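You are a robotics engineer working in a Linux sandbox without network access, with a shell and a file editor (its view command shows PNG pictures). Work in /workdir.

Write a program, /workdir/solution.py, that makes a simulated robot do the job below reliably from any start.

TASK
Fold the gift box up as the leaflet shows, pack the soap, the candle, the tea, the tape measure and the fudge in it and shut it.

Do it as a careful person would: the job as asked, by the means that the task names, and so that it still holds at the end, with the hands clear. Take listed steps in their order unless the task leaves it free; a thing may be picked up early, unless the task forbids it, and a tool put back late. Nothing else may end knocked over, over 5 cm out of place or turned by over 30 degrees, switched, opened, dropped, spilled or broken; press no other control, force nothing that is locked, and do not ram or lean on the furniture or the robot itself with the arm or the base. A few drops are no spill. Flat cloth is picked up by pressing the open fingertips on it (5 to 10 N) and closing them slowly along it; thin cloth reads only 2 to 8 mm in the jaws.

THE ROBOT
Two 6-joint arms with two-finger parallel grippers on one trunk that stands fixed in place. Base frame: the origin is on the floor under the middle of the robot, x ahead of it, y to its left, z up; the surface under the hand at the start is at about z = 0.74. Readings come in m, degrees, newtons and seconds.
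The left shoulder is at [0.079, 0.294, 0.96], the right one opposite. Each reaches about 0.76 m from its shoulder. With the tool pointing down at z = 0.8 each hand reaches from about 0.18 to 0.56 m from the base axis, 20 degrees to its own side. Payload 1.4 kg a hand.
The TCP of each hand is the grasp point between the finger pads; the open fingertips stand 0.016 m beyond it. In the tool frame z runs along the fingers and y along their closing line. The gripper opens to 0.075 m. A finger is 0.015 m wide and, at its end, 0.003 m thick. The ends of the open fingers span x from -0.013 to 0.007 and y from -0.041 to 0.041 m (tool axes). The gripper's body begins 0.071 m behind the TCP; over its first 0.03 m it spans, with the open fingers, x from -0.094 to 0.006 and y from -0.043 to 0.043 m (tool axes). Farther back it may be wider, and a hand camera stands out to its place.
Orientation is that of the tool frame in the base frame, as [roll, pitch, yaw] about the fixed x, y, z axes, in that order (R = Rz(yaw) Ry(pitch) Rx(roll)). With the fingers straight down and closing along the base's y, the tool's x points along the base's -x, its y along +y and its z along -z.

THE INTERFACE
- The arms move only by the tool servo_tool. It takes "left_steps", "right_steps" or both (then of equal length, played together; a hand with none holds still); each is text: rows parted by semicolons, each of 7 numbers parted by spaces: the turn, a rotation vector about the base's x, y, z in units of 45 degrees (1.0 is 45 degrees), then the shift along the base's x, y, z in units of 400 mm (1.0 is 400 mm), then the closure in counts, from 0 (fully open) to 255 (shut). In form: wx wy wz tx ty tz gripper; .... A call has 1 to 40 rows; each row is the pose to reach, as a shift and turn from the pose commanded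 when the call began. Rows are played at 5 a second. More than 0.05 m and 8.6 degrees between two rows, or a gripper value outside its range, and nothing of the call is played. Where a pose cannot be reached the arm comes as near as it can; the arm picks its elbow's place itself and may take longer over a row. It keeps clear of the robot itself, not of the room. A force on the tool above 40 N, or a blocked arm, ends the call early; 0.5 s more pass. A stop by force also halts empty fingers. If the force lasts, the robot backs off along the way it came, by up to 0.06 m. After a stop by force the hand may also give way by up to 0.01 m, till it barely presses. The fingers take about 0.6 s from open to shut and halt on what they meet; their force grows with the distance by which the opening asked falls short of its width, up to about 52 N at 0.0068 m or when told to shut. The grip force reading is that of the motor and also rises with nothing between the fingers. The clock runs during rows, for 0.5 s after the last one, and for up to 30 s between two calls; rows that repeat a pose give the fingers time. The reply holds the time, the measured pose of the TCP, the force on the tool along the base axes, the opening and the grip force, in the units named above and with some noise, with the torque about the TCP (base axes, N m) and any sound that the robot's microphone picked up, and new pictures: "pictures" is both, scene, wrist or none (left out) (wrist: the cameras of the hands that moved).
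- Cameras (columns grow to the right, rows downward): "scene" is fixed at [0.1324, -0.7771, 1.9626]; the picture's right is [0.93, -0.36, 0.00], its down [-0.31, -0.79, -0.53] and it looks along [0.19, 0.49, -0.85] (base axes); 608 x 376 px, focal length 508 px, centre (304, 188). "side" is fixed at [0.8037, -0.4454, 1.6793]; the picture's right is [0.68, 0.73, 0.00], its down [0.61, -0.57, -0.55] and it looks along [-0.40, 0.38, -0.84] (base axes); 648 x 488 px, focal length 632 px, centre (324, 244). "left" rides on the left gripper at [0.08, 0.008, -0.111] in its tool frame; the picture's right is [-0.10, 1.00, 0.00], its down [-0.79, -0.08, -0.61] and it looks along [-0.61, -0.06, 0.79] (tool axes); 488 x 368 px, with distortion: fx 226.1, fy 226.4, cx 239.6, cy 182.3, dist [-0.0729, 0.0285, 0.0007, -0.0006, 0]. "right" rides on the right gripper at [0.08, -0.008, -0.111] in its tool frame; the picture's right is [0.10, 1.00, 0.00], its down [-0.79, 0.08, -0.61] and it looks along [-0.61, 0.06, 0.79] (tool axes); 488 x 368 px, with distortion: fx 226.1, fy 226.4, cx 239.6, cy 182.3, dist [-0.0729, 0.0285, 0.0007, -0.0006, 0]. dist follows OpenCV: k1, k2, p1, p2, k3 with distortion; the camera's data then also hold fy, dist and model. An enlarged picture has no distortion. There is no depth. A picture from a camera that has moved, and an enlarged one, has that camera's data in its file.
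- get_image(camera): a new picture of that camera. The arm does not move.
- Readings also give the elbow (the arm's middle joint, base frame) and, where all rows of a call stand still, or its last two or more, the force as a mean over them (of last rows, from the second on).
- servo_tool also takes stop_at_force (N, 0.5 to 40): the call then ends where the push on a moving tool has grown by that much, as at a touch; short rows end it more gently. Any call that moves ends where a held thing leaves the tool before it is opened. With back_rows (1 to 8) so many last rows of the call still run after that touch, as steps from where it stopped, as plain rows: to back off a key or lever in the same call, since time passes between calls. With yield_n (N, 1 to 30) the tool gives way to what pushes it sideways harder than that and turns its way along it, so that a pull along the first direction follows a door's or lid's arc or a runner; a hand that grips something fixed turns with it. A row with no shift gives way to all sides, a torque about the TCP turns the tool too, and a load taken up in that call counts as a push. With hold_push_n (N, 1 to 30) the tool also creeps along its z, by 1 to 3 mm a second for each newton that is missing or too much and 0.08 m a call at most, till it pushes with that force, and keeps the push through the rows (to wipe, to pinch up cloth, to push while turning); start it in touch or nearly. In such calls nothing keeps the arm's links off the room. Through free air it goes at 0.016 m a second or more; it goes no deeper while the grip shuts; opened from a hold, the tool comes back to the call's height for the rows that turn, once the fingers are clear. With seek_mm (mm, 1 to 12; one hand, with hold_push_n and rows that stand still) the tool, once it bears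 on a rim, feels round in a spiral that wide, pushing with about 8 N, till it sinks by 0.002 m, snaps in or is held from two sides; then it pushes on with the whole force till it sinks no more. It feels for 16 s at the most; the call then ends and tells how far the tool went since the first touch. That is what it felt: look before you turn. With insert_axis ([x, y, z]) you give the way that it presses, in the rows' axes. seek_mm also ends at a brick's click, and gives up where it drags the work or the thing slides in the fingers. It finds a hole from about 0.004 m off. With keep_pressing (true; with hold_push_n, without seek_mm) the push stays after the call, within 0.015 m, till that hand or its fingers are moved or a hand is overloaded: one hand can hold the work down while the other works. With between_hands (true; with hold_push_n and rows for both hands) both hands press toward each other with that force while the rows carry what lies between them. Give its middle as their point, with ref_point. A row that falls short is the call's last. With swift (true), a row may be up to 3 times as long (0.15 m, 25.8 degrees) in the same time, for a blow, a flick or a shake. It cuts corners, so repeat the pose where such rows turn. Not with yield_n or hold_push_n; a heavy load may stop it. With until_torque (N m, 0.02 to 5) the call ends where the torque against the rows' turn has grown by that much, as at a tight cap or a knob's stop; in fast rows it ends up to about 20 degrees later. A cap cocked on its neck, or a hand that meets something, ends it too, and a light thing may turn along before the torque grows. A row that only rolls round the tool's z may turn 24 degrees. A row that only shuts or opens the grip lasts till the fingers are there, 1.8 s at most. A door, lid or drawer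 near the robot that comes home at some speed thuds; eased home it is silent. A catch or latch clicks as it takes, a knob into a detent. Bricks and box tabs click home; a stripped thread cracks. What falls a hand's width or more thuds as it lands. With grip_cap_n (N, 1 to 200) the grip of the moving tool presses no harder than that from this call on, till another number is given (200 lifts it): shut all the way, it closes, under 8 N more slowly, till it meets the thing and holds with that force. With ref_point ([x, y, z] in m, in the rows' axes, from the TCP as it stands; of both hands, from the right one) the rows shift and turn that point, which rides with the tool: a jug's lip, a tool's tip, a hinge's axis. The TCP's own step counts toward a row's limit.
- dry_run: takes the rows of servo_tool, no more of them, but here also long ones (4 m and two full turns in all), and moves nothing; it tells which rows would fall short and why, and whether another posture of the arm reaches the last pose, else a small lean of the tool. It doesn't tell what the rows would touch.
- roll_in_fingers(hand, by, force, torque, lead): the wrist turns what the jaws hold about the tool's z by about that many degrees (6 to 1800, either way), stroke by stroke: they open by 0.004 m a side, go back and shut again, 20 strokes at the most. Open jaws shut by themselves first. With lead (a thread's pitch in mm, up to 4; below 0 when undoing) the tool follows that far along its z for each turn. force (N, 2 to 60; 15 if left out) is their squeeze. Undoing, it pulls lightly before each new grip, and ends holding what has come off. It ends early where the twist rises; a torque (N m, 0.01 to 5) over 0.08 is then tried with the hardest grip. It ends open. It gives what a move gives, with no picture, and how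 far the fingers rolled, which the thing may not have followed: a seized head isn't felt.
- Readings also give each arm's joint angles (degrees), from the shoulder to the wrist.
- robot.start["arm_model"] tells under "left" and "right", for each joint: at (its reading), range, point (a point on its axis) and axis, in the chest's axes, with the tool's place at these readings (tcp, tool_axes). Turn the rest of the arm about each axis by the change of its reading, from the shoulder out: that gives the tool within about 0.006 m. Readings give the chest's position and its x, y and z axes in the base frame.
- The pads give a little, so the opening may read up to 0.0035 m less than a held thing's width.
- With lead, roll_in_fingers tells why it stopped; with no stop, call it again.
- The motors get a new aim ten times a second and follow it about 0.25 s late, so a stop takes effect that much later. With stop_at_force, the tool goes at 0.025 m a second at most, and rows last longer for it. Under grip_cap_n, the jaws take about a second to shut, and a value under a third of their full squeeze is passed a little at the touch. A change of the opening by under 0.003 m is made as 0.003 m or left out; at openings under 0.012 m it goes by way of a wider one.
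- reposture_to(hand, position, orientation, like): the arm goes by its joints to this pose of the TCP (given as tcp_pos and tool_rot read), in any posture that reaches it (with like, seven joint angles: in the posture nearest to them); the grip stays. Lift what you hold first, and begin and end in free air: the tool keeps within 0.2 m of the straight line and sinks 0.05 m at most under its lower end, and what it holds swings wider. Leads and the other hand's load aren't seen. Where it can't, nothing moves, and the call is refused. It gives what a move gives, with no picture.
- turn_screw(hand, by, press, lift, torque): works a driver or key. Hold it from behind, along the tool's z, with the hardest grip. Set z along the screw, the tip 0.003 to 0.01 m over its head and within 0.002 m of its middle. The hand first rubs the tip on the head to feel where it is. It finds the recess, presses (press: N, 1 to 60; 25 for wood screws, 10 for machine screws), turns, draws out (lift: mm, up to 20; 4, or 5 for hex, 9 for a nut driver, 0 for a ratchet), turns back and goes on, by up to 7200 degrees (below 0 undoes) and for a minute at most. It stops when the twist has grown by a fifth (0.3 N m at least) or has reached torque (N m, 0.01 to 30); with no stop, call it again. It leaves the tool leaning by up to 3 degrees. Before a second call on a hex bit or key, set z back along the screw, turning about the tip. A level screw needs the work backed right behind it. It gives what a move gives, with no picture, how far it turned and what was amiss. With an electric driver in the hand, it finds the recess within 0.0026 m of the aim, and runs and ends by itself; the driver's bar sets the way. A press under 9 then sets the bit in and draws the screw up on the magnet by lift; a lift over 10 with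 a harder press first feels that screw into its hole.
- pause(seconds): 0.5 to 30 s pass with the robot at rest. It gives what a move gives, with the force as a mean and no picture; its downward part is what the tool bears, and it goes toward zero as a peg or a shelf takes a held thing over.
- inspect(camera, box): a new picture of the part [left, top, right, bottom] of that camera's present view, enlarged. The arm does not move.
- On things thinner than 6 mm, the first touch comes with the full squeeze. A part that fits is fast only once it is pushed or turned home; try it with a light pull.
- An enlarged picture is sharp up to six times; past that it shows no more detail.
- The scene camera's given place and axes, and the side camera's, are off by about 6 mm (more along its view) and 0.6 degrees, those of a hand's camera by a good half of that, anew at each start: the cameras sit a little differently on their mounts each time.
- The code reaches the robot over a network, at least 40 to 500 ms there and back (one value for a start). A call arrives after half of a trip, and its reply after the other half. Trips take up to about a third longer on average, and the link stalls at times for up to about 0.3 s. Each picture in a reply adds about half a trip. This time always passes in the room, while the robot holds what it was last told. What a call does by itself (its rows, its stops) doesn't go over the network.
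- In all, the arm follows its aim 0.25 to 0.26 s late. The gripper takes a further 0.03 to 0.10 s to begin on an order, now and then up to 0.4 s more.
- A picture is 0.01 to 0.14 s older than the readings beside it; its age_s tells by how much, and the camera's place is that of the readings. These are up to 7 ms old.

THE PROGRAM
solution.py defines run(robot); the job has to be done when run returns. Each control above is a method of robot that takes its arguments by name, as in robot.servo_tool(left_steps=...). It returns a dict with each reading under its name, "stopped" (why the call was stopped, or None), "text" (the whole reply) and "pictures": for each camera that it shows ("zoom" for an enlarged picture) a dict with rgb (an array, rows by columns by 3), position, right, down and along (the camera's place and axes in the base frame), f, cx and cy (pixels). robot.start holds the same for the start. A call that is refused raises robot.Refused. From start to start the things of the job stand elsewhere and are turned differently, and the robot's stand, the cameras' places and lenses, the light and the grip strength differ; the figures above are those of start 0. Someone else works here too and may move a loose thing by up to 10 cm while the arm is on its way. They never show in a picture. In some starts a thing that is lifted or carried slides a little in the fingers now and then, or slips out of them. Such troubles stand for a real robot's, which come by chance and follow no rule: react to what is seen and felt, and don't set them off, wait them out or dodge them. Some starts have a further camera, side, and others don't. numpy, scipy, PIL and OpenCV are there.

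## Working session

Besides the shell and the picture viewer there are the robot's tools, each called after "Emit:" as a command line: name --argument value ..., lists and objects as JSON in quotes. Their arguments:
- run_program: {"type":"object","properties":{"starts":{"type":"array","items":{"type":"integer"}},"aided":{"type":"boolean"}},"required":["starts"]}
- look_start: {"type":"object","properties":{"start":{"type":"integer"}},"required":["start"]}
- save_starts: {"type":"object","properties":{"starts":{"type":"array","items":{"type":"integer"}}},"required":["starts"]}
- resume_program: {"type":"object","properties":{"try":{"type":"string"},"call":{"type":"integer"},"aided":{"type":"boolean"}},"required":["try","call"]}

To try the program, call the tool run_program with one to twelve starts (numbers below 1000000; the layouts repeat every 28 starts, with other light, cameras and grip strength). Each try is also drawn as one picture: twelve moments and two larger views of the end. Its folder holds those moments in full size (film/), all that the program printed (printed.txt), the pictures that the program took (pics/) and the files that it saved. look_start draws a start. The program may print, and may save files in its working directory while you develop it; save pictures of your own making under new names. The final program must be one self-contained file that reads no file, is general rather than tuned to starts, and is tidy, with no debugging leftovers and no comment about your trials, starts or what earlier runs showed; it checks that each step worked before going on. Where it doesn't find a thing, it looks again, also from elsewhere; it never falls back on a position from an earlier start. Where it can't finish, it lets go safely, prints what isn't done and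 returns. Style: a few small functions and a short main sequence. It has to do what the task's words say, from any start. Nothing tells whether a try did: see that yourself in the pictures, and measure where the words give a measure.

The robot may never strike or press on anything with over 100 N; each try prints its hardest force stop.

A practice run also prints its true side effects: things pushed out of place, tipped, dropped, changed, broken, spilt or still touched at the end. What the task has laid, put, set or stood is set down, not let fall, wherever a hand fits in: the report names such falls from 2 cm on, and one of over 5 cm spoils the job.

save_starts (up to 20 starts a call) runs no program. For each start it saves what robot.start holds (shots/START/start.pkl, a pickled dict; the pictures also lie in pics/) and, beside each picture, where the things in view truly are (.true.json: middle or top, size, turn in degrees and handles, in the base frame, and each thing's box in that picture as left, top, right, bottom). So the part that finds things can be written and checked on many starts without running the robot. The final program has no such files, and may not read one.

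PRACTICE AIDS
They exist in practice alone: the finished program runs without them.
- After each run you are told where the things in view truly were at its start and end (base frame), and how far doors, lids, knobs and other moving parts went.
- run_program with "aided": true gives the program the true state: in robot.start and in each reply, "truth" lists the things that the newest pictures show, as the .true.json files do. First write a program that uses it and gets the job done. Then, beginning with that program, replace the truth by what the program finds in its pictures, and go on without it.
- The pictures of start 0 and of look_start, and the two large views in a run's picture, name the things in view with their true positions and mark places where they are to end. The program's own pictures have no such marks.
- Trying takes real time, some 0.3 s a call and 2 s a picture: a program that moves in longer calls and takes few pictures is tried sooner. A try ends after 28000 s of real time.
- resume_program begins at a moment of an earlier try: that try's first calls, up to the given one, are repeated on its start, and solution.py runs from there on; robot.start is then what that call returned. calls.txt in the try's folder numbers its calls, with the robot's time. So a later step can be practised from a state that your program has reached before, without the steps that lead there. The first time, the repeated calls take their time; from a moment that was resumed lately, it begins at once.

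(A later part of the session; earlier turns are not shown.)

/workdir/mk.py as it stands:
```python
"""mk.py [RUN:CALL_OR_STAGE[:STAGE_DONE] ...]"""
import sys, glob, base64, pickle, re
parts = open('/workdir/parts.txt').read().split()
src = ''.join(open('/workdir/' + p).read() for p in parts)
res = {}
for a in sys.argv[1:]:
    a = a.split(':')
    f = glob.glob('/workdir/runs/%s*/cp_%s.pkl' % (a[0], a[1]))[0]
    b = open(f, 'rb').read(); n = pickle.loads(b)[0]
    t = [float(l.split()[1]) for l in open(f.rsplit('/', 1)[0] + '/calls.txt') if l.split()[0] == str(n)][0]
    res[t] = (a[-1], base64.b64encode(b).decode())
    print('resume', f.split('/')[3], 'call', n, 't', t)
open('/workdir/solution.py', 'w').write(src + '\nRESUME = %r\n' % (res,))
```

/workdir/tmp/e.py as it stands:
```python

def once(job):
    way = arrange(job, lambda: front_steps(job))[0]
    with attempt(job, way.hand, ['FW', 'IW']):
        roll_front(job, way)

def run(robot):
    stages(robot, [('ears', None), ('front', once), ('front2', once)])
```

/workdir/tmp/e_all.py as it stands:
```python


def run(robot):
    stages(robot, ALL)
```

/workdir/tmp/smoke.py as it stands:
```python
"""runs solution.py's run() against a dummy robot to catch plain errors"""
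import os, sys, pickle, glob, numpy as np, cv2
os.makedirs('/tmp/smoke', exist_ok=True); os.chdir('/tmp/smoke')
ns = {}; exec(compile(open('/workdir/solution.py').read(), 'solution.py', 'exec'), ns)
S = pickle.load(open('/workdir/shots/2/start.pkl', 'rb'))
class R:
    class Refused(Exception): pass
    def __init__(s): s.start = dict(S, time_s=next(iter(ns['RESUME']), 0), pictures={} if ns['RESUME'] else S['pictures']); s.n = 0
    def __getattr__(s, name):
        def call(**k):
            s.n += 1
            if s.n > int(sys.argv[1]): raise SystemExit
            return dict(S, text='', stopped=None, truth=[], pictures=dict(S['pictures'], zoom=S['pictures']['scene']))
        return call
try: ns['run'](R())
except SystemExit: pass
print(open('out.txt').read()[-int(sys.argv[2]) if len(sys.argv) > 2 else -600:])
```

```bash
cd /workdir; cat dev/rig.py dev/job.py dev/dbg.py
```

```text
# ---------------------------------------------------------------- moving the soft arms

STIFFNESS = np.array([80., 80, 80, 10, 10, 10])
PLAY = np.radians([.15, .06, 0, .05, .11, .15])
SAG = np.radians([0, .06, .05, .7, 1., 0])
DROOP = np.radians([0, .1, .25, 0, 0, 0])
FREE = np.zeros(6)
WIDE = .075


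class Trouble(Exception):
    """A step did not go as it should."""


class Slipped(Trouble):
    """What lay between the jaws has left them."""


def down(force):
    return np.array([0, 0, -force, 0, 0, 0.])


def wrench(T, *forces):
    """Forces, as pairs of point and force, summed up about the fingertips."""
    return sum(np.r_[f, np.cross(p - T[:3, 3], f)] for p, f in forces)


def giving(hand, q, push):
    """How far the joints give under a push, and what part that is of the most that the robot lets them trail."""
    J = jacobian(hand, q)
    give = push @ J / STIFFNESS
    lag = (J @ give[..., None])[..., 0]
    return give, np.maximum(norm(lag[..., :3]) / .108, norm(lag[..., 3:]) / .31)


class Arm:
    """One arm. Poses are those of the fingertips, in a frame whose z = 0 is the table top."""

    def __init__(self, hand, reading):
        self.hand, self.width = hand, WIDE
        self.stand, self.offset = shift(z=-.74), np.zeros(6)
        self.q = joints(hand, reading)
        self.restart()

    def restart(self):
        self.aim, self.sent = self.q.copy(), fk(self.hand, self.q)
        self.way = self.lead = self.push = self.trim = FREE
        self.goal = self.tip()

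    def place(self, q):
        return self.stand @ fk(self.hand, q + self.offset) @ TIP

    def solve(self, T):
        return ik(self.hand, inv(self.stand) @ T @ inv(TIP)) - self.offset

    def correct(self, stand, offset):
        q, self.stand, self.offset = self.solve(self.goal), stand, offset
        self.goal = self.place(q)

    def bent(self):
        return self.q - PLAY * self.way + SAG * (gravity_torque(self.hand, self.q) - self.push @ jacobian(self.hand, self.q))

    def pressing(self, T, push):
        """Pushes that build up to the one given: the fingertips first sink straight in, so that they do not skid."""
        J = jacobian(self.hand, self.solve(T))
        sinking = np.linalg.solve(J / STIFFNESS @ J.T + 1e-7 * np.eye(6), down(.007))
        return [sinking / 2, sinking, *np.linspace(sinking, push, 5), push]

    def tip(self):
        return self.place(self.bent())

    def command(self, T, push):
        """The pose to ask for, so that the joints, which trail and give, get to T and push so hard there."""
        q = self.solve(T)
        weight = gravity_torque(self.hand, q)
        q = q - SAG * weight + self.trim
        moves = abs(q - self.aim) > .001
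        friction = np.radians([.26, .15 + .13 * abs(weight[1]), .95, .75, .62, .48])
        self.way = np.where(moves, np.sign(q - self.aim), self.way)
        self.lead = self.lead + np.clip(self.way - self.lead, *(np.array([-1, 1]) * (.7 if push.any() else 2)))
        self.aim, self.goal, self.push = np.where(moves, q, self.aim), T, push
        give, strain = giving(self.hand, self.aim, push)
        return fk(self.hand, np.clip(self.aim + self.lead * (friction + PLAY) - DROOP + give / max(1, strain), *LIMITS))

    def row(self, T, width):
        step = np.r_[rotvec(T[:3, :3] @ self.sent[:3, :3].T) / (np.pi / 4), (T - self.sent)[:3, 3] / .4]
        return ' '.join('%.5f' % v for v in step) + ' %d' % round(255 * np.clip(1 - width / WIDE, 0, 1))


class Rig:
    def __init__(self, robot):
        self.robot, self.now = robot, robot.start
        self.arms = {hand: Arm(hand, self.now) for hand in SIDE}

    def take(self, reading):
        self.now = reading
        for hand, arm in self.arms.items():
            arm.q = joints(hand, reading)

    def wait(self, seconds):
        self.take(self.robot.pause(seconds=seconds))

    def opening(self, hand):
        return self.now[hand + '_grip_width']

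    def force(self, hand):
        return np.array(self.now[hand + '_wrist_force'])

    def play(self, hand, path, **options):
        self.play_together({hand: path}, **options)

    def play_together(self, paths, **options):
        """One row for each (pose, opening, push) of the paths; rows that are too long are split."""
        arms = [self.arms[hand] for hand in paths]
        rows, last = [], [arm.sent for arm in arms]
        for steps in zip(*paths.values()):
            asked = [arm.command(T, push) for arm, (T, _, push) in zip(arms, steps)]
            n = 1 + int(np.max([apart(A, B) / (.048, .145) for A, B in zip(last, asked)]))
            rows += [[(between(A, B, (k + 1) / n), step[1]) for A, B, step in zip(last, asked, steps)] for k in range(n)]
            last = asked
        for k in range(0, len(rows), 40):
            self.send(dict(zip(arms, zip(*rows[k:k + 40]))), options if k + 40 >= len(rows) else {})

    def send(self, rows, options):
        steps = {arm.hand + '_steps': '; '.join(arm.row(*row) for row in rows[arm]) for arm in rows}
        self.take(self.robot.servo_tool(**steps, **options))
        short = re.search(r'as far as the arm can: row (\d+)', self.now['text'])
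        for arm, own in rows.items():
            arm.sent, arm.width = own[int(short[1]) - 1 if short else -1]
        if 'now the measured one' in self.now['text']:
            for arm in self.arms.values():
                arm.restart()
        if self.now['stopped'] or short and int(short[1]) < len(own):
            raise (Slipped if 'left the tool' in self.now['text'] else Trouble)(self.now['stopped'] or 'a move fell short')

    def line(self, hand, *stops, step=.03, width=None, push=FREE, hold=0):
        """The path that leads straight from one pose to the next."""
        arm, path = self.arms[hand], []
        for A, B in zip((arm.goal,) + stops, stops):
            n = 1 + int((apart(A, B) / (step, min(.12, step * 12))).max())
            path += [(between(A, B, (k + 1) / n), arm.width if width is None else width, push) for k in range(n)]
        return path + path[-1:] * hold

    def move(self, hand, *stops, **how):
        self.play(hand, self.line(hand, *stops, **how))

    def settle(self, hand):
        """In free air, take out what the joints still lack of the goal."""
        arm = self.arms[hand]
        for _ in range(2):
            if (apart(arm.tip(), arm.goal) < (.0012, .012)).all():
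                break
            lack = arm.solve(arm.goal) - arm.bent()
            arm.trim = arm.trim + np.where(abs(lack) > .0015, np.clip(lack, -.02, .02), 0)
            self.play(hand, [(arm.goal, arm.width, FREE)] * 2)

    def press(self, hand, T, push):
        """Set the fingertips down from just above a pose, and push there."""
        arm = self.arms[hand]
        self.play(hand, self.line(hand, T, step=.004) + [(T, arm.width, p) for p in arm.pressing(T, push)])

    def plant(self, hand, T, push):
        """Press on a spot. If the fingertips come down beside it, lift them and allow for that."""
        arm = self.arms[hand]
        self.press(hand, T, push)
        for _ in range(2):
            miss = (T - arm.tip())[:2, 3]
            if norm(miss) > .0045:
                log('  skid', I_(miss * 1000))
                self.play(hand, [(T, arm.width, p) for p in arm.pressing(T, push)[::-2]] + [(shift(z=.009) @ T, arm.width, FREE)])
                arm.trim = arm.trim + arm.solve(shift(*.8 * miss) @ T) - arm.solve(T)
                self.grip(hand, arm.width, 2)
                self.press(hand, T, push)

    def grip(self, hand, width, rows=3, **options):
        arm = self.arms[hand]
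        self.play(hand, [(arm.goal, width, arm.push)] * rows, **options)


class Job(Rig):
    """The robot, and what it knows of the table and all that is on it."""

    def __init__(self, robot):
        super().__init__(robot)
        self.sight, self.gains = Sight(robot.start), {}
        eye = np.subtract(robot.start['pictures']['scene']['position'], (0, 0, .74))
        self.aside = {hand: out_of_sight(arm, eye) for hand, arm in self.arms.items()}
        self.angles = dict.fromkeys(PANELS, 0.)
        self.things, self.mishaps = {}, 0


import pickle, base64, time
np.set_printoptions(precision=4, suppress=True, linewidth=170)
_LOG = open('out.txt', 'w')
_N = [0]
def log(*a):
    print(*a, file=_LOG, flush=True)
def box_pose(truth):
    b = {t['name']: t for t in truth}
    if 'gift box' not in b: return None
    c, yaw = np.array(b['gift box']['centre']), b['gift box']['yaw']
    if 'gift box lid' in b and 'centre' in b['gift box lid']:
        d = np.array(b['gift box lid']['centre']) - c
        y2 = np.degrees(np.arctan2(d[1], d[0])) - 90
        if norm(d[:2]) > .2 and abs(wrap(y2 - yaw)) < .8: yaw = y2
    return planar(*c[:2], yaw)
def short(n):
    return ''.join(w[0] for w in n.split()).upper() if n not in ('lid',) else 'LID'
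def true_angles(r):
    return {short(t['name'][9:]): round(t['now'], 1) for t in r.get('truth', []) if 'now' in t}
def cal8(g):
    x = np.array([0.01322, 0.00102, -0.00486, 0.0014, -0.02191, 0.00088, -0.01167, 0.00363, 0.00643, 0.0281, 0.00969, -0.00982, -0.00143, -0.00138, -0.01006, -0.0001, 0.00406, 0.00419, -0.01617, 0.00846, 0.00167, 0.05641, 0.02362, 0.02681, -0.0016, -0.00121, 0.00245, -0.00284, 0.00526, 0.0042])
    for h, k in (('left', 6), ('right', 18)):
        a = g.arms[h]
        a.stand = pose((0, 0, .22)) @ twist(x[:6]) @ pose((0, 0, -.96)); a.offset = x[k:k + 6]; a.goal = a.tip()
I_ = lambda v: ','.join('%.0f' % x for x in v)
_A = {}
def changed(g):
    new = {k: v for k, v in true_angles(g.now).items() if abs(v - _A.get(k, 0)) > .7}
    _A.update(new)
    return ' '.join('%s=%.1f' % kv for kv in sorted(new.items()))
def note(g, tag=''):
    B = g.box
    log('[%d %.0fs]' % (_N[0], g.now['time_s']), tag, changed(g),
        *['| %s %s d %s F %s w %.1f f %.0f' % (h[0], I_((inv(B) @ a.tip())[:3, 3] * 1000), I_(B[:3, :3].T @ (a.tip() - a.goal)[:3, 3] * 1000), I_(B[:3, :3].T @ g.now[h + '_wrist_force']),
          g.now[h + '_grip_width'] * 1000, g.now[h + '_grasp_force']) for h, a in g.arms.items() if a.goal[2, 3] < .06])
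_SH = []
def closeup(g, h, w=60, c=(240, 160)):
    z = g.robot.inspect(camera=h, box=[c[0] - w, c[1] - w * 3 // 4, c[0] + w, c[1] + w * 3 // 4])
    add_shot(z['pictures']['zoom']['rgb'][::-1, ::-1])
def fixed_view(g, cam='side', at=(0, 0, .02), w=70):
    if not hasattr(g, '_fv'):
        try: g._fv = cam, g.robot.get_image(camera=cam)['pictures'][cam]
        except g.robot.Refused: g._fv = 'scene', g.robot.get_image(camera='scene')['pictures']['scene']
    cam, p = g._fv
    X = np.array([p['right'], p['down'], p['along']]) @ (apply(g.box, at) + (0, 0, .74) - p['position'])
    c = (p['cx'] + p['f'] * X[0] / X[2], p['cy'] + p['f'] * X[1] / X[2])
    z = g.robot.inspect(camera=cam, box=[int(v) for v in (c[0] - w, c[1] - w * 3 // 4, c[0] + w, c[1] + w * 3 // 4)])
    add_shot(z['pictures']['zoom']['rgb']); return z
def add_shot(im, n=4):
    im = cv2.resize(np.ascontiguousarray(im), (400, 300), interpolation=cv2.INTER_AREA)
    im = (255 * (im / 255.) ** .7).astype(np.uint8).copy()
    cv2.putText(im, str(len(_SH)), (4, 16), 0, .6, (255, 255, 0), 2)
    _SH.append(im); S = _SH + [0 * im] * (-len(_SH) % n)
    cv2.imwrite('sheet.png', np.vstack([np.hstack(S[i:i + n]) for i in range(0, len(S), n)])[..., ::-1])
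class Counted:
    def __init__(self, robot):
        self.robot, self.start, self.Refused = robot, robot.start, robot.Refused
    def __getattr__(self, name):
        def call(**k):
            _N[0] += 1
            r = self.last = getattr(self.robot, name)(**k)
            for l in r.get('text', '').split('\n'):
                if not l.startswith(('time_s', 'left_', 'right_', 'chest', 'left joints', 'right joints', 'truth', 'stops so far')) and l.strip() and name in ('servo_tool', 'pause'): log('  NOTE', _N[0], l.replace('the force on the tool passed its limit', 'LIMIT').replace('(the readings are from after the stop); the commanded pose is now the measured one', '')[:160], *[r[h + '_wrist_force'] for h in SIDE if r['stopped']])
            return r
        return call
def checkpoint(g, name, say=1):
    d = {k: v for k, v in g.__dict__.items() if k not in ('robot', 'now', 'arms', 'pics', 'sight', 'scene')}
    d['_sight'] = g.sight.__dict__; d['_scene'] = {k: getattr(g.scene, k) for k in ('camera', 'q', 'given', 'lens', 'dist', 'size')} if hasattr(g, 'scene') else None
    pickle.dump((_N[0], d, {h: a.__dict__ for h, a in g.arms.items()}), open('cp_%s.pkl' % name, 'wb'))
    if say: log('CHECKPOINT', name, _N[0])
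def restore(g, blob):
    _N[0], d, arms = pickle.loads(base64.b64decode(blob))
    g.sight.__dict__.update(d.pop('_sight')); g.scene = View.__new__(View); g.scene.__dict__.update(d.pop('_scene')); g.__dict__.update({'mishaps': 0, 'aside': {h: s * np.radians(60) for h, s in SIDE.items()}, **d})
    g.angles = {k: float(v) for k, v in g.angles.items()}
    for h, a in arms.items(): g.arms[h].__dict__.update(a if 'way' in a else dict(a, way=np.sign(a['lead']), lead=np.sign(a['lead'])))
def stages(robot, steps):
    r = Counted(robot)
    if RESUME and 'left_joint angles' not in r.start: r.start = r.pause(seconds=.5); extra = 1
    else: extra = 0
    if not RESUME: g = Job(r)
    else:
        g = Job.__new__(Job); Rig.__init__(g, r); g.sight = Sight.__new__(Sight)
        done, blob = RESUME[min(RESUME, key=lambda t: abs(t + .7 * extra - r.start['time_s']))]
        restore(g, blob); _N[0] += extra; steps = steps[[n for n, _ in steps].index(done) + 1:]
    try:
        for name, step in steps:
            step(g); checkpoint(g, name)
    except Trouble as e:
        log('TROUBLE', e)
    except Exception:
        import traceback; log(traceback.format_exc())
_V = []
def keep_view(job, view, shot):
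    r = job.robot.last; _V.append(r.get('truth', []))
    d = dict(n=_N[0], camera=view.camera, shot={k: v for k, v in shot.items() if k != 'rgb'}, png=cv2.imencode('.png', shot['rgb'])[1], gains=job.gains[view.camera], q=view.q, truth=r.get('truth'),
             x=job.sight.x.copy(), P=job.sight.P.copy(), angles=dict(job.angles), box=getattr(job, 'box', None), mounts=job.sight.mounts,
             read={h: joints(h, job.now) for h in SIDE}, rawq={h: a.q for h, a in job.arms.items()}, way={h: a.way for h, a in job.arms.items()}, time=job.now['time_s'], tag=_TAG[0], things=dict(job.things), D=getattr(job, 'D', None))
    with open('views.pkl', 'ab') as f: pickle.dump(d, f)
_TAG = [None]
FALLBACK = True
_look_at_box, _look_for, _survey = look_at_box, look_for, survey
def survey(job):
    _survey(job)
    t = box_pose(_V[-1])
    if t is not None: job.D = job.box @ inv(t)
    log('time', job.now['time_s'], 'edge %.3f' % job.edge, I_(np.array(job.ends) * 1000), 'box', I_(job.box[:2, 3] * 1000), '%.0f' % heading(job.box))
def look_at_box(job, hand, turned=(), slid=.008):
    _TAG[0] = (hand, list(turned), slid); before = job.box; t0 = time.process_time()
    _look_at_box(job, hand, turned, slid); _TAG[0] = None
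    truth = _V[-2] + _V[-1]; t = box_pose(truth); M = inv(before) @ job.box
    s = '[%d %.0fs %.1f] look moved %s fits %d/%d%s' % (_N[0], job.now['time_s'], time.process_time() - t0, I_(np.r_[M[:2, 3] * 1000, heading(M)]), *job.sight.counts.sum(1), '' if job.seen else ' UNSURE')
    A = true_angles({'truth': truth})
    if t is None or not hasattr(job, 'D'):
        s += ' ' + ' '.join('%s=%.0f' % (n, job.angles[n]) for n in NAMES if n in turned or abs(job.angles[n] - _A.get(n, 0)) > 3); _A.update(job.angles)
    else:
        E = inv(job.D @ t) @ job.box; s += ' err %s,%.1f' % (I_(E[:2, 3] * 1000), heading(E))
        if norm(E[:2, 3]) > .007 or abs(heading(E)) > 2.5:
            s += ' BOXWRONG'
            if FALLBACK: job.box = job.D @ t
        if 'IW' in A and 'WT' in A: A['IW'] = A['WT'] = (A['IW'] + A['WT']) / 2
        for n, a in A.items():
            e = job.angles[n] - a; bad = abs(e) > (3 if n in ('IW', 'WT') else 6)
            if n != 'WT' and (n in turned or abs(e) > 3 or abs(a - _A.get(n, 0)) > 2): s += ' %s=%.1f(%+.1f)%s' % (n, a, e, '!' * int(bad)); _A[n] = a
            if bad and FALLBACK: job.angles[n] = float(a)
    log(s); checkpoint(job, str(_N[0]), 0)
def look_for(job, name, hand):
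    _TAG[0] = name; before = job.things[name]
    seen = _look_for(job, name, hand); _TAG[0] = None
    t = [t for t in _V[-1] if t['name'] == name]; M = inv(before) @ job.things[name]
    s = '[%d %.0fs] %s moved %s' % (_N[0], job.now['time_s'], name, I_(np.r_[M[:2, 3] * 1000, heading(M)]))
    if t and hasattr(job, 'D'):
        E = inv(job.D @ planar(*t[0]['centre'][:2], t[0]['yaw'])) @ job.things[name]; s += ' err %s z %.0f' % (I_(np.r_[E[:2, 3] * 1000, wrap(heading(E), THINGS[name].alike)]), t[0]['centre'][2] * 1000)
    log(s)
    return seen
ALL = [('survey', survey), ('clear', clear_table), ('sides', lambda j: fold_up(j, 'LS', 'RS')), ('ears', fold_ears), ('front', lock_front), ('wings', lambda j: fold_up(j, 'LF', 'LLW', 'RLW')), ('pack', pack_all), ('shut', shut_lid)]
```

```bash
cd /workdir; cat dev/look.py dev/lid.py
```

```text
# ---------------------------------------------------------------- looking


def picture(job, camera, about=None):
    """A new view from a camera; of the scene camera, enlarged round these points if any are given."""
    if about is None:
        shot = job.robot.get_image(camera=camera)['pictures'][camera]
    else:
        uv = job.scene.project(job.sight.camera(job.scene), about)
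        corners = np.clip([uv.min(0) - 12, uv.max(0) + 12], 0, job.scene.size).ravel()
        shot = job.robot.inspect(camera=camera, box=[int(v) for v in corners])['pictures']['zoom']
    if camera not in job.gains:
        job.gains[camera] = white_balance(shot['rgb'])
    view = View(camera, shot, job.gains[camera])
    if camera in SIDE:
        view.q = ik(camera, view.given @ inv(job.sight.mounts[camera])) + job.arms[camera].bent() - job.arms[camera].q
    keep_view(job, view, shot)
    return view


def swing_arms(job, swings):
    """Swing both arms, tucked up high, to these angles of their first joints."""
    job.play_together({hand: [(T, WIDE, FREE) for T in arm.place(np.linspace(arm.solve(arm.goal), np.r_[swings[hand], np.radians([0, -8, -6, 0, 0])], 7))]
                       for hand, arm in job.arms.items()})


def calibrate(job, view):
    """Learn from a view of the flat blank how the arm and the camera are off. If the blank has been moved, it is sought anew."""
    sight = job.sight
    before = sight.x.copy(), sight.P.copy()
    for lost in (False, True):
        if lost:
            sight.x[BOX] = search_box(sight, [view], (.15, .15, 40))[0]
            sight.loosen(BOX, (.02, .02, 3))
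        fits, belied = sight.absorb(view).sum(1)
        log('  cal', view.camera, fits, belied, sight.x[BOX], 'wob', np.round(sight.x[WOBBLE] * 1000, 1))
        if belied <= .15 * fits:
            break
        sight.x, sight.P = before[0].copy(), before[1].copy()
    job.box = planar(*sight.x[BOX])
    for hand, arm in job.arms.items():
        arm.correct(stand_pose(sight.x), sight.x[OFFSET[hand]].copy())


def viewpoints(job, hand, view, count=6):
    """Hand poses, as unlike each other as can be, from which the camera sees much of the blank's edge."""
    arm, n = job.arms[hand], 3000
    p = apply(job.box, BALANCE) + RANDOM.uniform((-.3, -.35, .085), (.1, .35, .17), (n, 3))
    T = upright(hand, p) @ spin('x', RANDOM.uniform(-30, 30, n)) @ spin('y', RANDOM.uniform(-25, 25, n)) @ spin('z', RANDOM.uniform(-100, 100, n))
    T = T[ease(job, hand, T, WIDE) > 9]
    uv = view.project(T @ inv(TIP) @ job.sight.mounts[hand], apply(job.box, rim(job.angles))[panel_at(rim(job.angles) * 1.04) < 0])
    shown = ((uv > 10) & (uv < (478, 165))).all(-1).sum(-1)
    T = T[shown >= .55 * shown.max()]
    q, chosen = arm.solve(T), [0]
    for _ in range(count):
        chosen.append(norm((q[:, None] - q[chosen]) * (1.5, 2, 2, 1.5, 1.5, 1)).min(1).argmax())
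    chosen, here = chosen[1:], arm.q
    while chosen:
        k = chosen.pop(abs(q[chosen] - here).max(1).argmin())
        here = q[k]
        yield T[k]


def look_round(job):
    """Views of the whole table: from both hands, high up, and from the scene camera with the arms out of its way."""
    views = []
    for degrees in (5, -32, 45):
        swing_arms(job, {hand: np.radians(side * degrees) for hand, side in SIDE.items()})
        views += [picture(job, hand) for hand in SIDE]
    swing_arms(job, job.aside)
    job.scene = picture(job, 'scene')
    return [job.scene] + views


def search_table(job, views, name):
    T, fit = search_thing(job, views, name, job.edge + np.arange(-.02, .65, .004), np.arange(*job.ends, .004))
    log('  found', name, I_(T[:2, 3] * 1000), '%.0f fit %.2f' % (heading(T), fit))
    if fit < .4:
        raise Trouble('the %s is nowhere to be seen' % name)
    return T


def survey(job):
    """Find the blank, the table, the leaflet and the things, and calibrate both arms on the blank."""
    sight, views = job.sight, look_round(job)
    sight.x[BOX] = find_blank(sight, views[:5])
    for view in views[:5]:
        calibrate(job, view)
    for hand in SIDE:
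        job.edge, job.ends = find_table(sight, views[1:])
        job.leaflet, _ = find_leaflet(sight, views[1:5], job.edge)
        own = [view for view in views if view.camera == hand]
        for T in viewpoints(job, hand, own[0]):
            with contextlib.suppress(Trouble):
                travel(job, hand, T)
            own.append(picture(job, hand))
            calibrate(job, own[-1])
        sight.absorb_tips(own)
        rest(job, hand)
    calibrate(job, picture(job, 'scene', apply(job.box, rim(job.angles))))
    sight.x[WOBBLE] = 0
    job.things = {name: search_table(job, views, name) for name in THINGS}
    job.square = 180 if abs(heading(job.box)) > 90 else 0
    job.front = 'left' if job.square else 'right'


def look_at_box(job, hand, turned=(), slid=.008):
    """See where the box is and how it is folded, after a move that was to turn these panels and may have slid it so far.
    If it does not look as it should, the arms go out of the way and it is sought farther round."""
    sight, found = job.sight, []
    for far in (slid, .07):
        about = apply(job.box, rim(job.angles)) + np.multiply([[(-1, -1, 0)], [(-1, 1, 0)], [(1, -1, 0)], [(1, 1, 0)]], far)
        views = [picture(job, 'scene', about.reshape(-1, 3)), picture(job, hand)]
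        sight.expect(job.box, job.angles, min(far, .02))
        if far > .01:
            sight.x[BOX] = search_box(sight, views[:1], (2 * far, 2 * far, 10 + 400 * far))[0]
        fits, belied = sight.follow(views, turned)
        found.append((fits - 3 * belied, sight.x[BOX].tolist(), sight.x[ANGLES].tolist()))
        job.seen = belied < .2 * fits and fits > 60
        if job.seen:
            break
        log('  unsure', fits, belied)
        for own in SIDE:
            rest(job, own)
    sight.x[WOBBLE] = 0
    _, place, angles = max(found)
    job.box = planar(*place)
    job.angles.update(zip(NAMES, angles), WT=angles[NAMES.index('IW')])


def look_for(job, name, hand):
    """See where a thing is now. True if the hand could stay where it is, False if the thing had to be sought from all round."""
    before, near = job.things[name], np.arange(-.14, .14, .004)
    views = [picture(job, hand)]
    if job.arms[hand].goal[2, 2] > -.9:
        views.append(picture(job, 'scene', apply(before, THINGS[name].outline(.11))))
    T, fit = search_thing(job, views, name, before[0, 3] + near, before[1, 3] + near)
    log('  sees %.2f' % fit)
    if fit < .55:
        for own in SIDE:
            rest(job, own)
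        T = search_table(job, look_round(job), name)
    job.things[name] = planar(*T[:2, 3], heading(before) + wrap(heading(T) - heading(before), THINGS[name].alike) * (THINGS[name].alike > 15))
    return fit >= .55


# ---------------------------------------------------------------- shutting the lid


def swung(job, angle):
    """The panels' frames with the lid swung up so far from the table, 180 being shut."""
    back = np.interp(angle, (0, 40, 95, 130, 180), (0, 27, 62, 84, 90))
    return folded({**job.angles, 'BW': back, 'LID': angle - back})


def wall_holds(job):
    ways = []
    for yaw, slant in itertools.product((0, 180), (-24, -12, 0, 12, 24)):
        T = shift(0, WALL, .027) @ spin('y', slant) @ spin('z', yaw) @ DOWN
        ways.append(Way(job.front, np.array([T, shift(z=.055) @ T]), .04, abs(slant) * .1, [(0, WALL, 0)], [8]))
    return ways


def flap_hold(job, angle, yaw, slant):
    return swung(job, angle)['LF'] @ shift(y=.017) @ spin('x', 90) @ spin('z', yaw) @ spin('y', slant)


def flap_lifts(job):
    ways = []
    for yaw, slant, top in itertools.product((0, 180), (-30, -15, 0, 15), (63, 54, 45)):
        T = np.array([flap_hold(job, angle, yaw, slant) for angle in (0, top / 2, top)])
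        ways.append(Way(OTHER[job.front], np.r_[T, T[:2] @ shift(z=-.05)], .04, abs(slant) * .1 + (63 - top) * .3, grip=(yaw, slant), top=top))
    return ways


def behind_lid(job, B, angle, yaw, slant):
    """The shut fingers on the lid's outside. They slide toward its crease as it comes over, which keeps the box from tipping."""
    L = B @ swung(job, angle)['LID']
    along, lean = np.interp(angle, (0, 115, 165), (.148, .15, .125)), np.interp(angle, (30, 90, 160), (42, 30, 15))
    tip = apply(L, (0, along, -CARD / 2 - .003 * np.cos(np.radians(min(90, angle / 2)))))
    R = (B @ spin('x', -lean) @ spin('y', slant) @ spin('z', yaw) @ DOWN)[:3, :3]
    return pose(tip, R), 0, np.r_[CREASE / along * np.clip(angle / 150, 0, 1) * L[:3, 2], 0, 0, 0]


def lid_sweeps(job):
    ways = []
    for yaw, slant in itertools.product((0, 90, 180, 270), (-30, -15, 0, 15, 30)):
        T = np.array([behind_lid(job, np.eye(4), angle, yaw, slant)[0] for angle in (180, 6, 45, 90, 135)])
        ways.append(Way(OTHER[job.front], np.r_[T, T[:2] @ shift(z=-.06)], 0, abs(slant) * .05, forces=[12], grip=(yaw, slant)))
    return ways


def hold_wall(job, way):
    T, above = way.poses(job.box)
    travel(job, way.hand, above, way.width)
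    job.move(way.hand, T, step=.012)
    job.grip(way.hand, 0, 5, grip_cap_n=40)
    job.play(way.hand, [(T, 0, down(force)) for force in (2, 4, 6, 6)])
    note(job, 'holds wall')


def lift_lid(job, way):
    T = np.array([job.box @ flap_hold(job, angle, *way.grip) for angle in np.arange(0, way.top + 1, 3)])
    travel(job, way.hand, T[0] @ shift(z=-.055), .04)
    job.move(way.hand, T[0], step=.012)
    job.grip(way.hand, 0, 5, grip_cap_n=20)
    job.play(way.hand, [(P, 0, FREE) for P in T] + [(T[-1], 0, FREE)] * 3, pictures='both'); note(job, 'lifted'); fixed_view(job, at=(0, .1, .08), w=130)
    job.play(way.hand, [(P, 0, FREE) for P in T[:int(.35 * len(T)):-2]])
    back_off(job, way.hand, .05, .055)


def sweep_lid(job, way, holder):
    hand = way.hand
    rows = {angle: behind_lid(job, job.box, angle, *way.grip) for angle in range(6, 181, 3)}
    T = rows[6][0]
    travel(job, hand, job.box @ shift(0, .07, .08) @ inv(job.box) @ T, 0, height=.07)
    job.move(hand, job.box @ shift(0, .06, 0) @ inv(job.box) @ T, T, step=.02)
    for a, b in ((6, 60), (60, 90), (90, 118)):
        job.play(hand, [row for angle, row in rows.items() if a <= angle < b], pictures='both'); note(job, 'swept %d' % b); fixed_view(job, at=(0, .05, .08), w=130)
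    arm = job.arms[holder]
    job.play(holder, [(arm.goal, 0, FREE)] * 2 + [(arm.goal, .03, FREE)] * 3, grip_cap_n=200)
    job.move(holder, shift(z=.035) @ arm.goal, job.box @ shift(0, -.08, .05) @ inv(job.box) @ arm.goal, step=.015)
    for a, b in ((118, 140), (140, 160), (160, 170), (170, 181)):
        job.play(hand, [row for angle, row in rows.items() if a <= angle < b], pictures='both'); note(job, 'swept %d' % b); fixed_view(job, at=(0, 0, .06), w=110)
    for f in (6, 12, 20):
        job.play(hand, [(rows[180][0], 0, down(f))] * 4, pictures='both'); note(job, 'pressed %d' % f)
    fixed_view(job, at=(0, 0, .04), w=100)
    job.play(hand, job.line(hand, shift(z=.01) @ rows[180][0], step=.002, hold=2), pictures='both'); note(job, 'eased')
    job.play(hand, job.line(hand, shift(z=.06) @ rows[180][0], step=.01, hold=2), pictures='both'); note(job, 'up')
    fixed_view(job, at=(0, 0, .04), w=100)


def shut_lid(job):
    hold, lift, sweep = arrange(job, lambda: [wall_holds(job), flap_lifts(job), lid_sweeps(job)])
    log('lift', lift.grip, lift.top, 'sweep', sweep.grip)
    hold_wall(job, hold)
    lift_lid(job, lift)
    look_at_box(job, lift.hand, ['BW', 'LID'])
    sweep_lid(job, sweep, hold.hand)
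```

```bash
cd /workdir; cp tmp/e_all.py tmp/e.py; python3 mk.py; python3 tmp/smoke.py 1 2>&1 | tail -3; cat tmp/sum.sh
```

```text
#!/bin/bash
for d in $(ls -d /workdir/runs/$1*); do f=$d/out.txt
echo "${d##*/}: $(grep CHECKPOINT $f | awk '{printf "%s@%s ", $2, $3}') stops $(grep -c 'LIMIT' $f) wrong $(grep -c 'BOXWRONG' $f)/$(grep -c '!' $f)/$(grep -c UNSURE $f) of $(grep -c 'look moved' $f) | $(grep 'TROUBLE\|Error' $f | tail -1 | cut -c1-90)"; done
```

Emit:
run_program --starts '[0,1,2,3,33,7,9,10,12,4,6,8]' --aided true

```text
start 0: the program ran to its end; ended at 1147 s after 409 calls; force stops 1, the hardest at 40 N; side effects: gift box front is still touched; gift box right back ear is still touched; gift box left front ear is still touched; picture: runs/084_start0/film.png
truly, at the start (base frame, m): gift box middle [0.37, 0.001, 0.741], turned -175.0 degrees; soap middle [0.335, 0.28, 0.75], turned -122.0 degrees; gift box inside top [0.371, -0.001, 0.743], turned -175.0 degrees; candle middle [0.581, 0.314, 0.75], turned -38.0 degrees; tea middle [0.545, 0.156, 0.75], turned 18.0 degrees; tape measure middle [0.319, -0.452, 0.749], turned 124.0 degrees; fudge middle [0.574, -0.197, 0.75], turned -90.0 degrees; gift box inner wall middle [0.355, 0.171, 0.741], turned to 0.0 degrees (shut 90.0, open 0.0); gift box wall top middle [0.357, 0.144, 0.741], turned to -0.0 degrees (shut 90.0, open 0.0); gift box front wall middle [0.36, 0.116, 0.741], turned to -0.0 degrees (shut 90.0, open 0.0); gift box right front ear middle [0.249, 0.107, 0.741], turned to -0.0 degrees (shut 90.0, open 0.0); gift box left front ear middle [0.47, 0.128, 0.741], turned to -0.0 degrees (shut 90.0, open 0.0); gift box lid flap middle [0.401, -0.332, 0.741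], turned to 0.0 degrees (shut 90.0, open 0.0); gift box right side middle [0.26, -0.01, 0.741], turned to 0.0 degrees (shut 90.0, open 0.0); gift box right lid wing middle [0.291, -0.238, 0.741], turned to 0.0 degrees (shut 90.0, open 0.0); gift box left side middle [0.481, 0.011, 0.741], turned to 0.0 degrees (shut 90.0, open 0.0)
truly, at the end (base frame, m): gift box middle [0.36, -0.113, 0.741], turned -142.0 degrees; soap middle [0.382, 0.549, 0.75], turned -151.0 degrees; gift box inside top [0.361, -0.115, 0.743], turned -142.0 degrees; candle middle [0.28, 0.55, 0.75], turned 98.0 degrees; tea middle [0.488, 0.547, 0.75], turned 29.0 degrees; tape measure middle [0.248, -0.567, 0.749], turned 119.0 degrees; fudge middle [0.354, -0.568, 0.75], turned 123.0 degrees; gift box right back ear middle [0.361, -0.212, 0.766], turned to 111.5 degrees (shut 90.0, open 0.0); gift box front wall middle [0.289, -0.022, 0.741], turned to -0.1 degrees (shut 90.0, open 0.0); gift box wall top middle [0.271, 0.0, 0.741], turned to 0.5 degrees (shut 90.0, open 0.0); gift box inner wall middle [0.254, 0.022, 0.742], turned to 0.0 degrees (shut 90.0, open 0.0); gift box left front ear middle [0.366, -0.018, 0.767], turned to 124.6 degrees (shut 90.0, open 0.0); gift box back wall middle [0.432, -0.205, 0.742], turned to 0.0 degrees (shut 90.0, open 0.0); gift box right front ear middle [0.261, -0.079, 0.766], turned to 89.9 degrees (shut 90.0, open 0.0); gift box right side middle [0.292, -0.167, 0.766], turned to 90.0 degrees (shut 90.0, open 0.0); gift box left side middle [0.429, -0.059, 0.766], turned to 87.2 degrees (shut 90.0, open 0.0)
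truly, parts that move: gift box inner wall turns from 90 (shut) to 0 (open) degrees: 0 at the start, -0.1 to 0 on the way, 0 at the end; gift box wall top turns from 90 (shut) to 0 (open) degrees: -0 at the start, -0.2 to 0.5 on the way, 0.5 at the end; gift box front wall turns from 90 (shut) to 0 (open) degrees: -0 at the start, -0.1 to 1 on the way, -0.1 at the end; gift box right front ear turns from 90 (shut) to 0 (open) degrees: -0 at the start, -41 to 161.1 on the way, 89.9 at the end; gift box left front ear turns from 90 (shut) to 0 (open) degrees: -0 at the start, -26.6 to 159.2 on the way, 124.6 at the end; gift box lid flap turns from 90 (shut) to 0 (open) degrees: 0 at the start, 0 to 0 on the way, 0 at the end; gift box right side turns from 90 (shut) to 0 (open) degrees: 0 at the start, 0 to 150.4 on the way, 90 at the end; gift box right lid wing turns from 90 (shut) to 0 (open) degrees: 0 at the start, 0 to 0.7 on the way, 0.6 at the end

start 1: the program ran to its end; ended at 852 s after 380 calls; force stops 2, the hardest at 40 N; side effects: gift box back is still touched; gift box lid is still touched; gift box left front ear is still touched; picture: runs/084_start1/film.png
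truly, at the start (base frame, m): gift box middle [0.38, 0.093, 0.741], turned 156.0 degrees; soap middle [0.312, 0.461, 0.75], turned 132.0 degrees; gift box inside top [0.379, 0.091, 0.743], turned 156.0 degrees; candle middle [0.427, 0.374, 0.75], turned 95.0 degrees; tea middle [0.545, 0.331, 0.75], turned 177.0 degrees; tape measure middle [0.326, -0.393, 0.749], turned -90.0 degrees; fudge middle [0.54, -0.351, 0.75], turned 144.0 degrees; gift box right side middle [0.279, 0.138, 0.741], turned to 0.0 degrees (shut 90.0, open 0.0); gift box right front ear middle [0.326, 0.245, 0.741], turned to -0.0 degrees (shut 90.0, open 0.0); gift box right back ear middle [0.232, 0.032, 0.741], turned to 0.0 degrees (shut 90.0, open 0.0); gift box front wall middle [0.427, 0.199, 0.741], turned to -0.0 degrees (shut 90.0, open 0.0); gift box wall top middle [0.439, 0.225, 0.741], turned to -0.0 degrees (shut 90.0, open 0.0); gift box inner wall middle [0.45, 0.25, 0.741], turned to 0.0 degrees (shut 90.0, open 0.0); gift box back wall middle [0.333, -0.013, 0.741], turned to -0.0 degrees (shut 90.0, open 0.0); gift box left side middle [0.482, 0.048, 0.741], turned to 0.0 degrees (shut 90.0, open 0.0); gift box left front ear middle [0.529, 0.155, 0.741], turned to -0.0 degrees (shut 90.0, open 0.0)
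truly, at the end (base frame, m): gift box middle [0.326, 0.012, 0.741], turned 157.0 degrees; soap middle [0.262, 0.556, 0.75], turned 60.0 degrees; gift box inside top [0.325, 0.01, 0.743], turned 157.0 degrees; candle middle [0.355, 0.558, 0.75], turned 96.0 degrees; tea middle [0.462, 0.562, 0.75], turned -150.0 degrees; tape measure middle [0.276, -0.554, 0.749], turned -59.0 degrees; fudge middle [0.368, -0.555, 0.75], turned 150.0 degrees; gift box left front ear middle [0.422, 0.041, 0.77], turned to 141.8 degrees (shut 90.0, open 0.0); gift box back wall middle [0.28, -0.095, 0.741], turned to -0.0 degrees (shut 90.0, open 0.0); gift box left side middle [0.412, -0.026, 0.765], turned to 72.7 degrees (shut 90.0, open 0.0); gift box left back ear middle [0.371, -0.134, 0.763], turned to -12.0 degrees (shut 90.0, open 0.0); gift box front wall middle [0.372, 0.118, 0.742], turned to 0.6 degrees (shut 90.0, open 0.0); gift box lid middle [0.236, -0.197, 0.742], turned to 0.3 degrees (shut 90.0, open 0.0); gift box wall top middle [0.384, 0.144, 0.742], turned to -0.2 degrees (shut 90.0, open 0.0); gift box right back ear middle [0.194, -0.056, 0.765], turned to -12.3 degrees (shut 90.0, open 0.0); gift box left lid wing middle [0.327, -0.24, 0.742], turned to 0.3 degrees (shut 90.0, open 0.0)
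truly, parts that move: gift box right side turns from 90 (shut) to 0 (open) degrees: 0 at the start, 0 to 149.7 on the way, 85.4 at the end; gift box right front ear turns from 90 (shut) to 0 (open) degrees: -0 at the start, -31.4 to 160.8 on the way, 89.1 at the end; gift box right back ear turns from 90 (shut) to 0 (open) degrees: 0 at the start, -31.8 to 0.4 on the way, -12.3 at the end; gift box front wall turns from 90 (shut) to 0 (open) degrees: -0 at the start, -0 to 0.8 on the way, 0.6 at the end; gift box wall top turns from 90 (shut) to 0 (open) degrees: -0 at the start, -0.3 to -0 on the way, -0.2 at the end; gift box inner wall turns from 90 (shut) to 0 (open) degrees: 0 at the start, 0 to 0.3 on the way, 0.1 at the end; gift box back wall turns from 90 (shut) to 0 (open) degrees: -0 at the start, -0.1 to 0.2 on the way, -0 at the end; gift box left side turns from 90 (shut) to 0 (open) degrees: 0 at the start, 0 to 149.1 on the way, 72.7 at the end

start 2: the program ran to its end; ended at 1838 s after 782 calls; force stops 0; side effects: gift box lid is still touched; picture: runs/084_start2/film.png
truly, at the start (base frame, m): gift box middle [0.548, 0.108, 0.741], turned 154.0 degrees; soap middle [0.561, 0.434, 0.75], turned -79.0 degrees; gift box inside top [0.547, 0.107, 0.743], turned 154.0 degrees; candle middle [0.529, 0.333, 0.75], turned -179.0 degrees; tea middle [0.461, 0.45, 0.75], turned 66.0 degrees; tape measure middle [0.502, -0.271, 0.749], turned -123.0 degrees; fudge middle [0.723, -0.326, 0.75], turned 108.0 degrees; gift box lid flap middle [0.402, -0.192, 0.741], turned to 0.0 degrees (shut 90.0, open 0.0); gift box right front ear middle [0.5, 0.262, 0.741], turned to -0.0 degrees (shut 90.0, open 0.0); gift box lid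 middle [0.448, -0.096, 0.741], turned to 0.0 degrees (shut 90.0, open 0.0)
truly, at the end (base frame, m): gift box middle [0.443, 0.081, 0.741], turned -164.0 degrees; soap middle [0.495, 0.075, 0.753], turned -74.0 degrees; gift box inside top [0.443, 0.079, 0.743], turned -164.0 degrees; candle middle [0.448, 0.032, 0.753], turned -90.0 degrees; tea middle [0.47, 0.13, 0.753], turned 16.0 degrees; tape measure middle [0.398, 0.062, 0.752], turned -74.0 degrees; fudge middle [0.395, 0.121, 0.753], turned -164.0 degrees; gift box lid flap middle [0.424, 0.147, 0.848], turned to 88.3 degrees (shut 90.0, open 0.0); gift box lid middle [0.448, 0.063, 0.828], turned to 69.6 degrees (shut 90.0, open 0.0); gift box wall top middle [0.419, 0.166, 0.79], turned to 90.9 degrees (shut 90.0, open 0.0); gift box front wall middle [0.418, 0.169, 0.766], turned to 89.4 degrees (shut 90.0, open 0.0); gift box right lid wing middle [0.366, 0.052, 0.812], turned to 90.8 degrees (shut 90.0, open 0.0); gift box inner wall middle [0.42, 0.162, 0.766], turned to 88.3 degrees (shut 90.0, open 0.0); gift box left lid wing middle [0.524, 0.097, 0.812], turned to 89.7 degrees (shut 90.0, open 0.0); gift box right side middle [0.359, 0.057, 0.766], turned to 89.3 degrees (shut 90.0, open 0.0); gift box left side middle [0.526, 0.105, 0.766], turned to 89.3 degrees (shut 90.0, open 0.0)
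truly, parts that move: gift box lid flap turns from 90 (shut) to 0 (open) degrees: 0 at the start, 0 to 170.1 on the way, 88.3 at the end; gift box right front ear turns from 90 (shut) to 0 (open) degrees: -0 at the start, -33.1 to 160.7 on the way, 89.6 at the end; gift box lid turns from 90 (shut) to 0 (open) degrees: 0 at the start, -1.6 to 80.4 on the way, 69.6 at the end; gift box right side turns from 90 (shut) to 0 (open) degrees: 0 at the start, 0 to 150.1 on the way, 89.3 at the end; gift box right lid wing turns from 90 (shut) to 0 (open) degrees: 0 at the start, 0 to 168.2 on the way, 90.8 at the end; gift box left lid wing turns from 90 (shut) to 0 (open) degrees: 0 at the start, 0 to 166.4 on the way, 89.7 at the end; gift box right back ear turns from 90 (shut) to 0 (open) degrees: 0 at the start, -33.5 to 163.4 on the way, 91.4 at the end; gift box front wall turns from 90 (shut) to 0 (open) degrees: -0 at the start, -0.7 to 91.1 on the way, 89.4 at the end

start 3: the program ran to its end; ended at 1058 s after 409 calls; force stops 3, the hardest at 40 N; side effects: gift box front is still touched; gift box right back ear is still touched; gift box left front ear is still touched; picture: runs/084_start3/film.png
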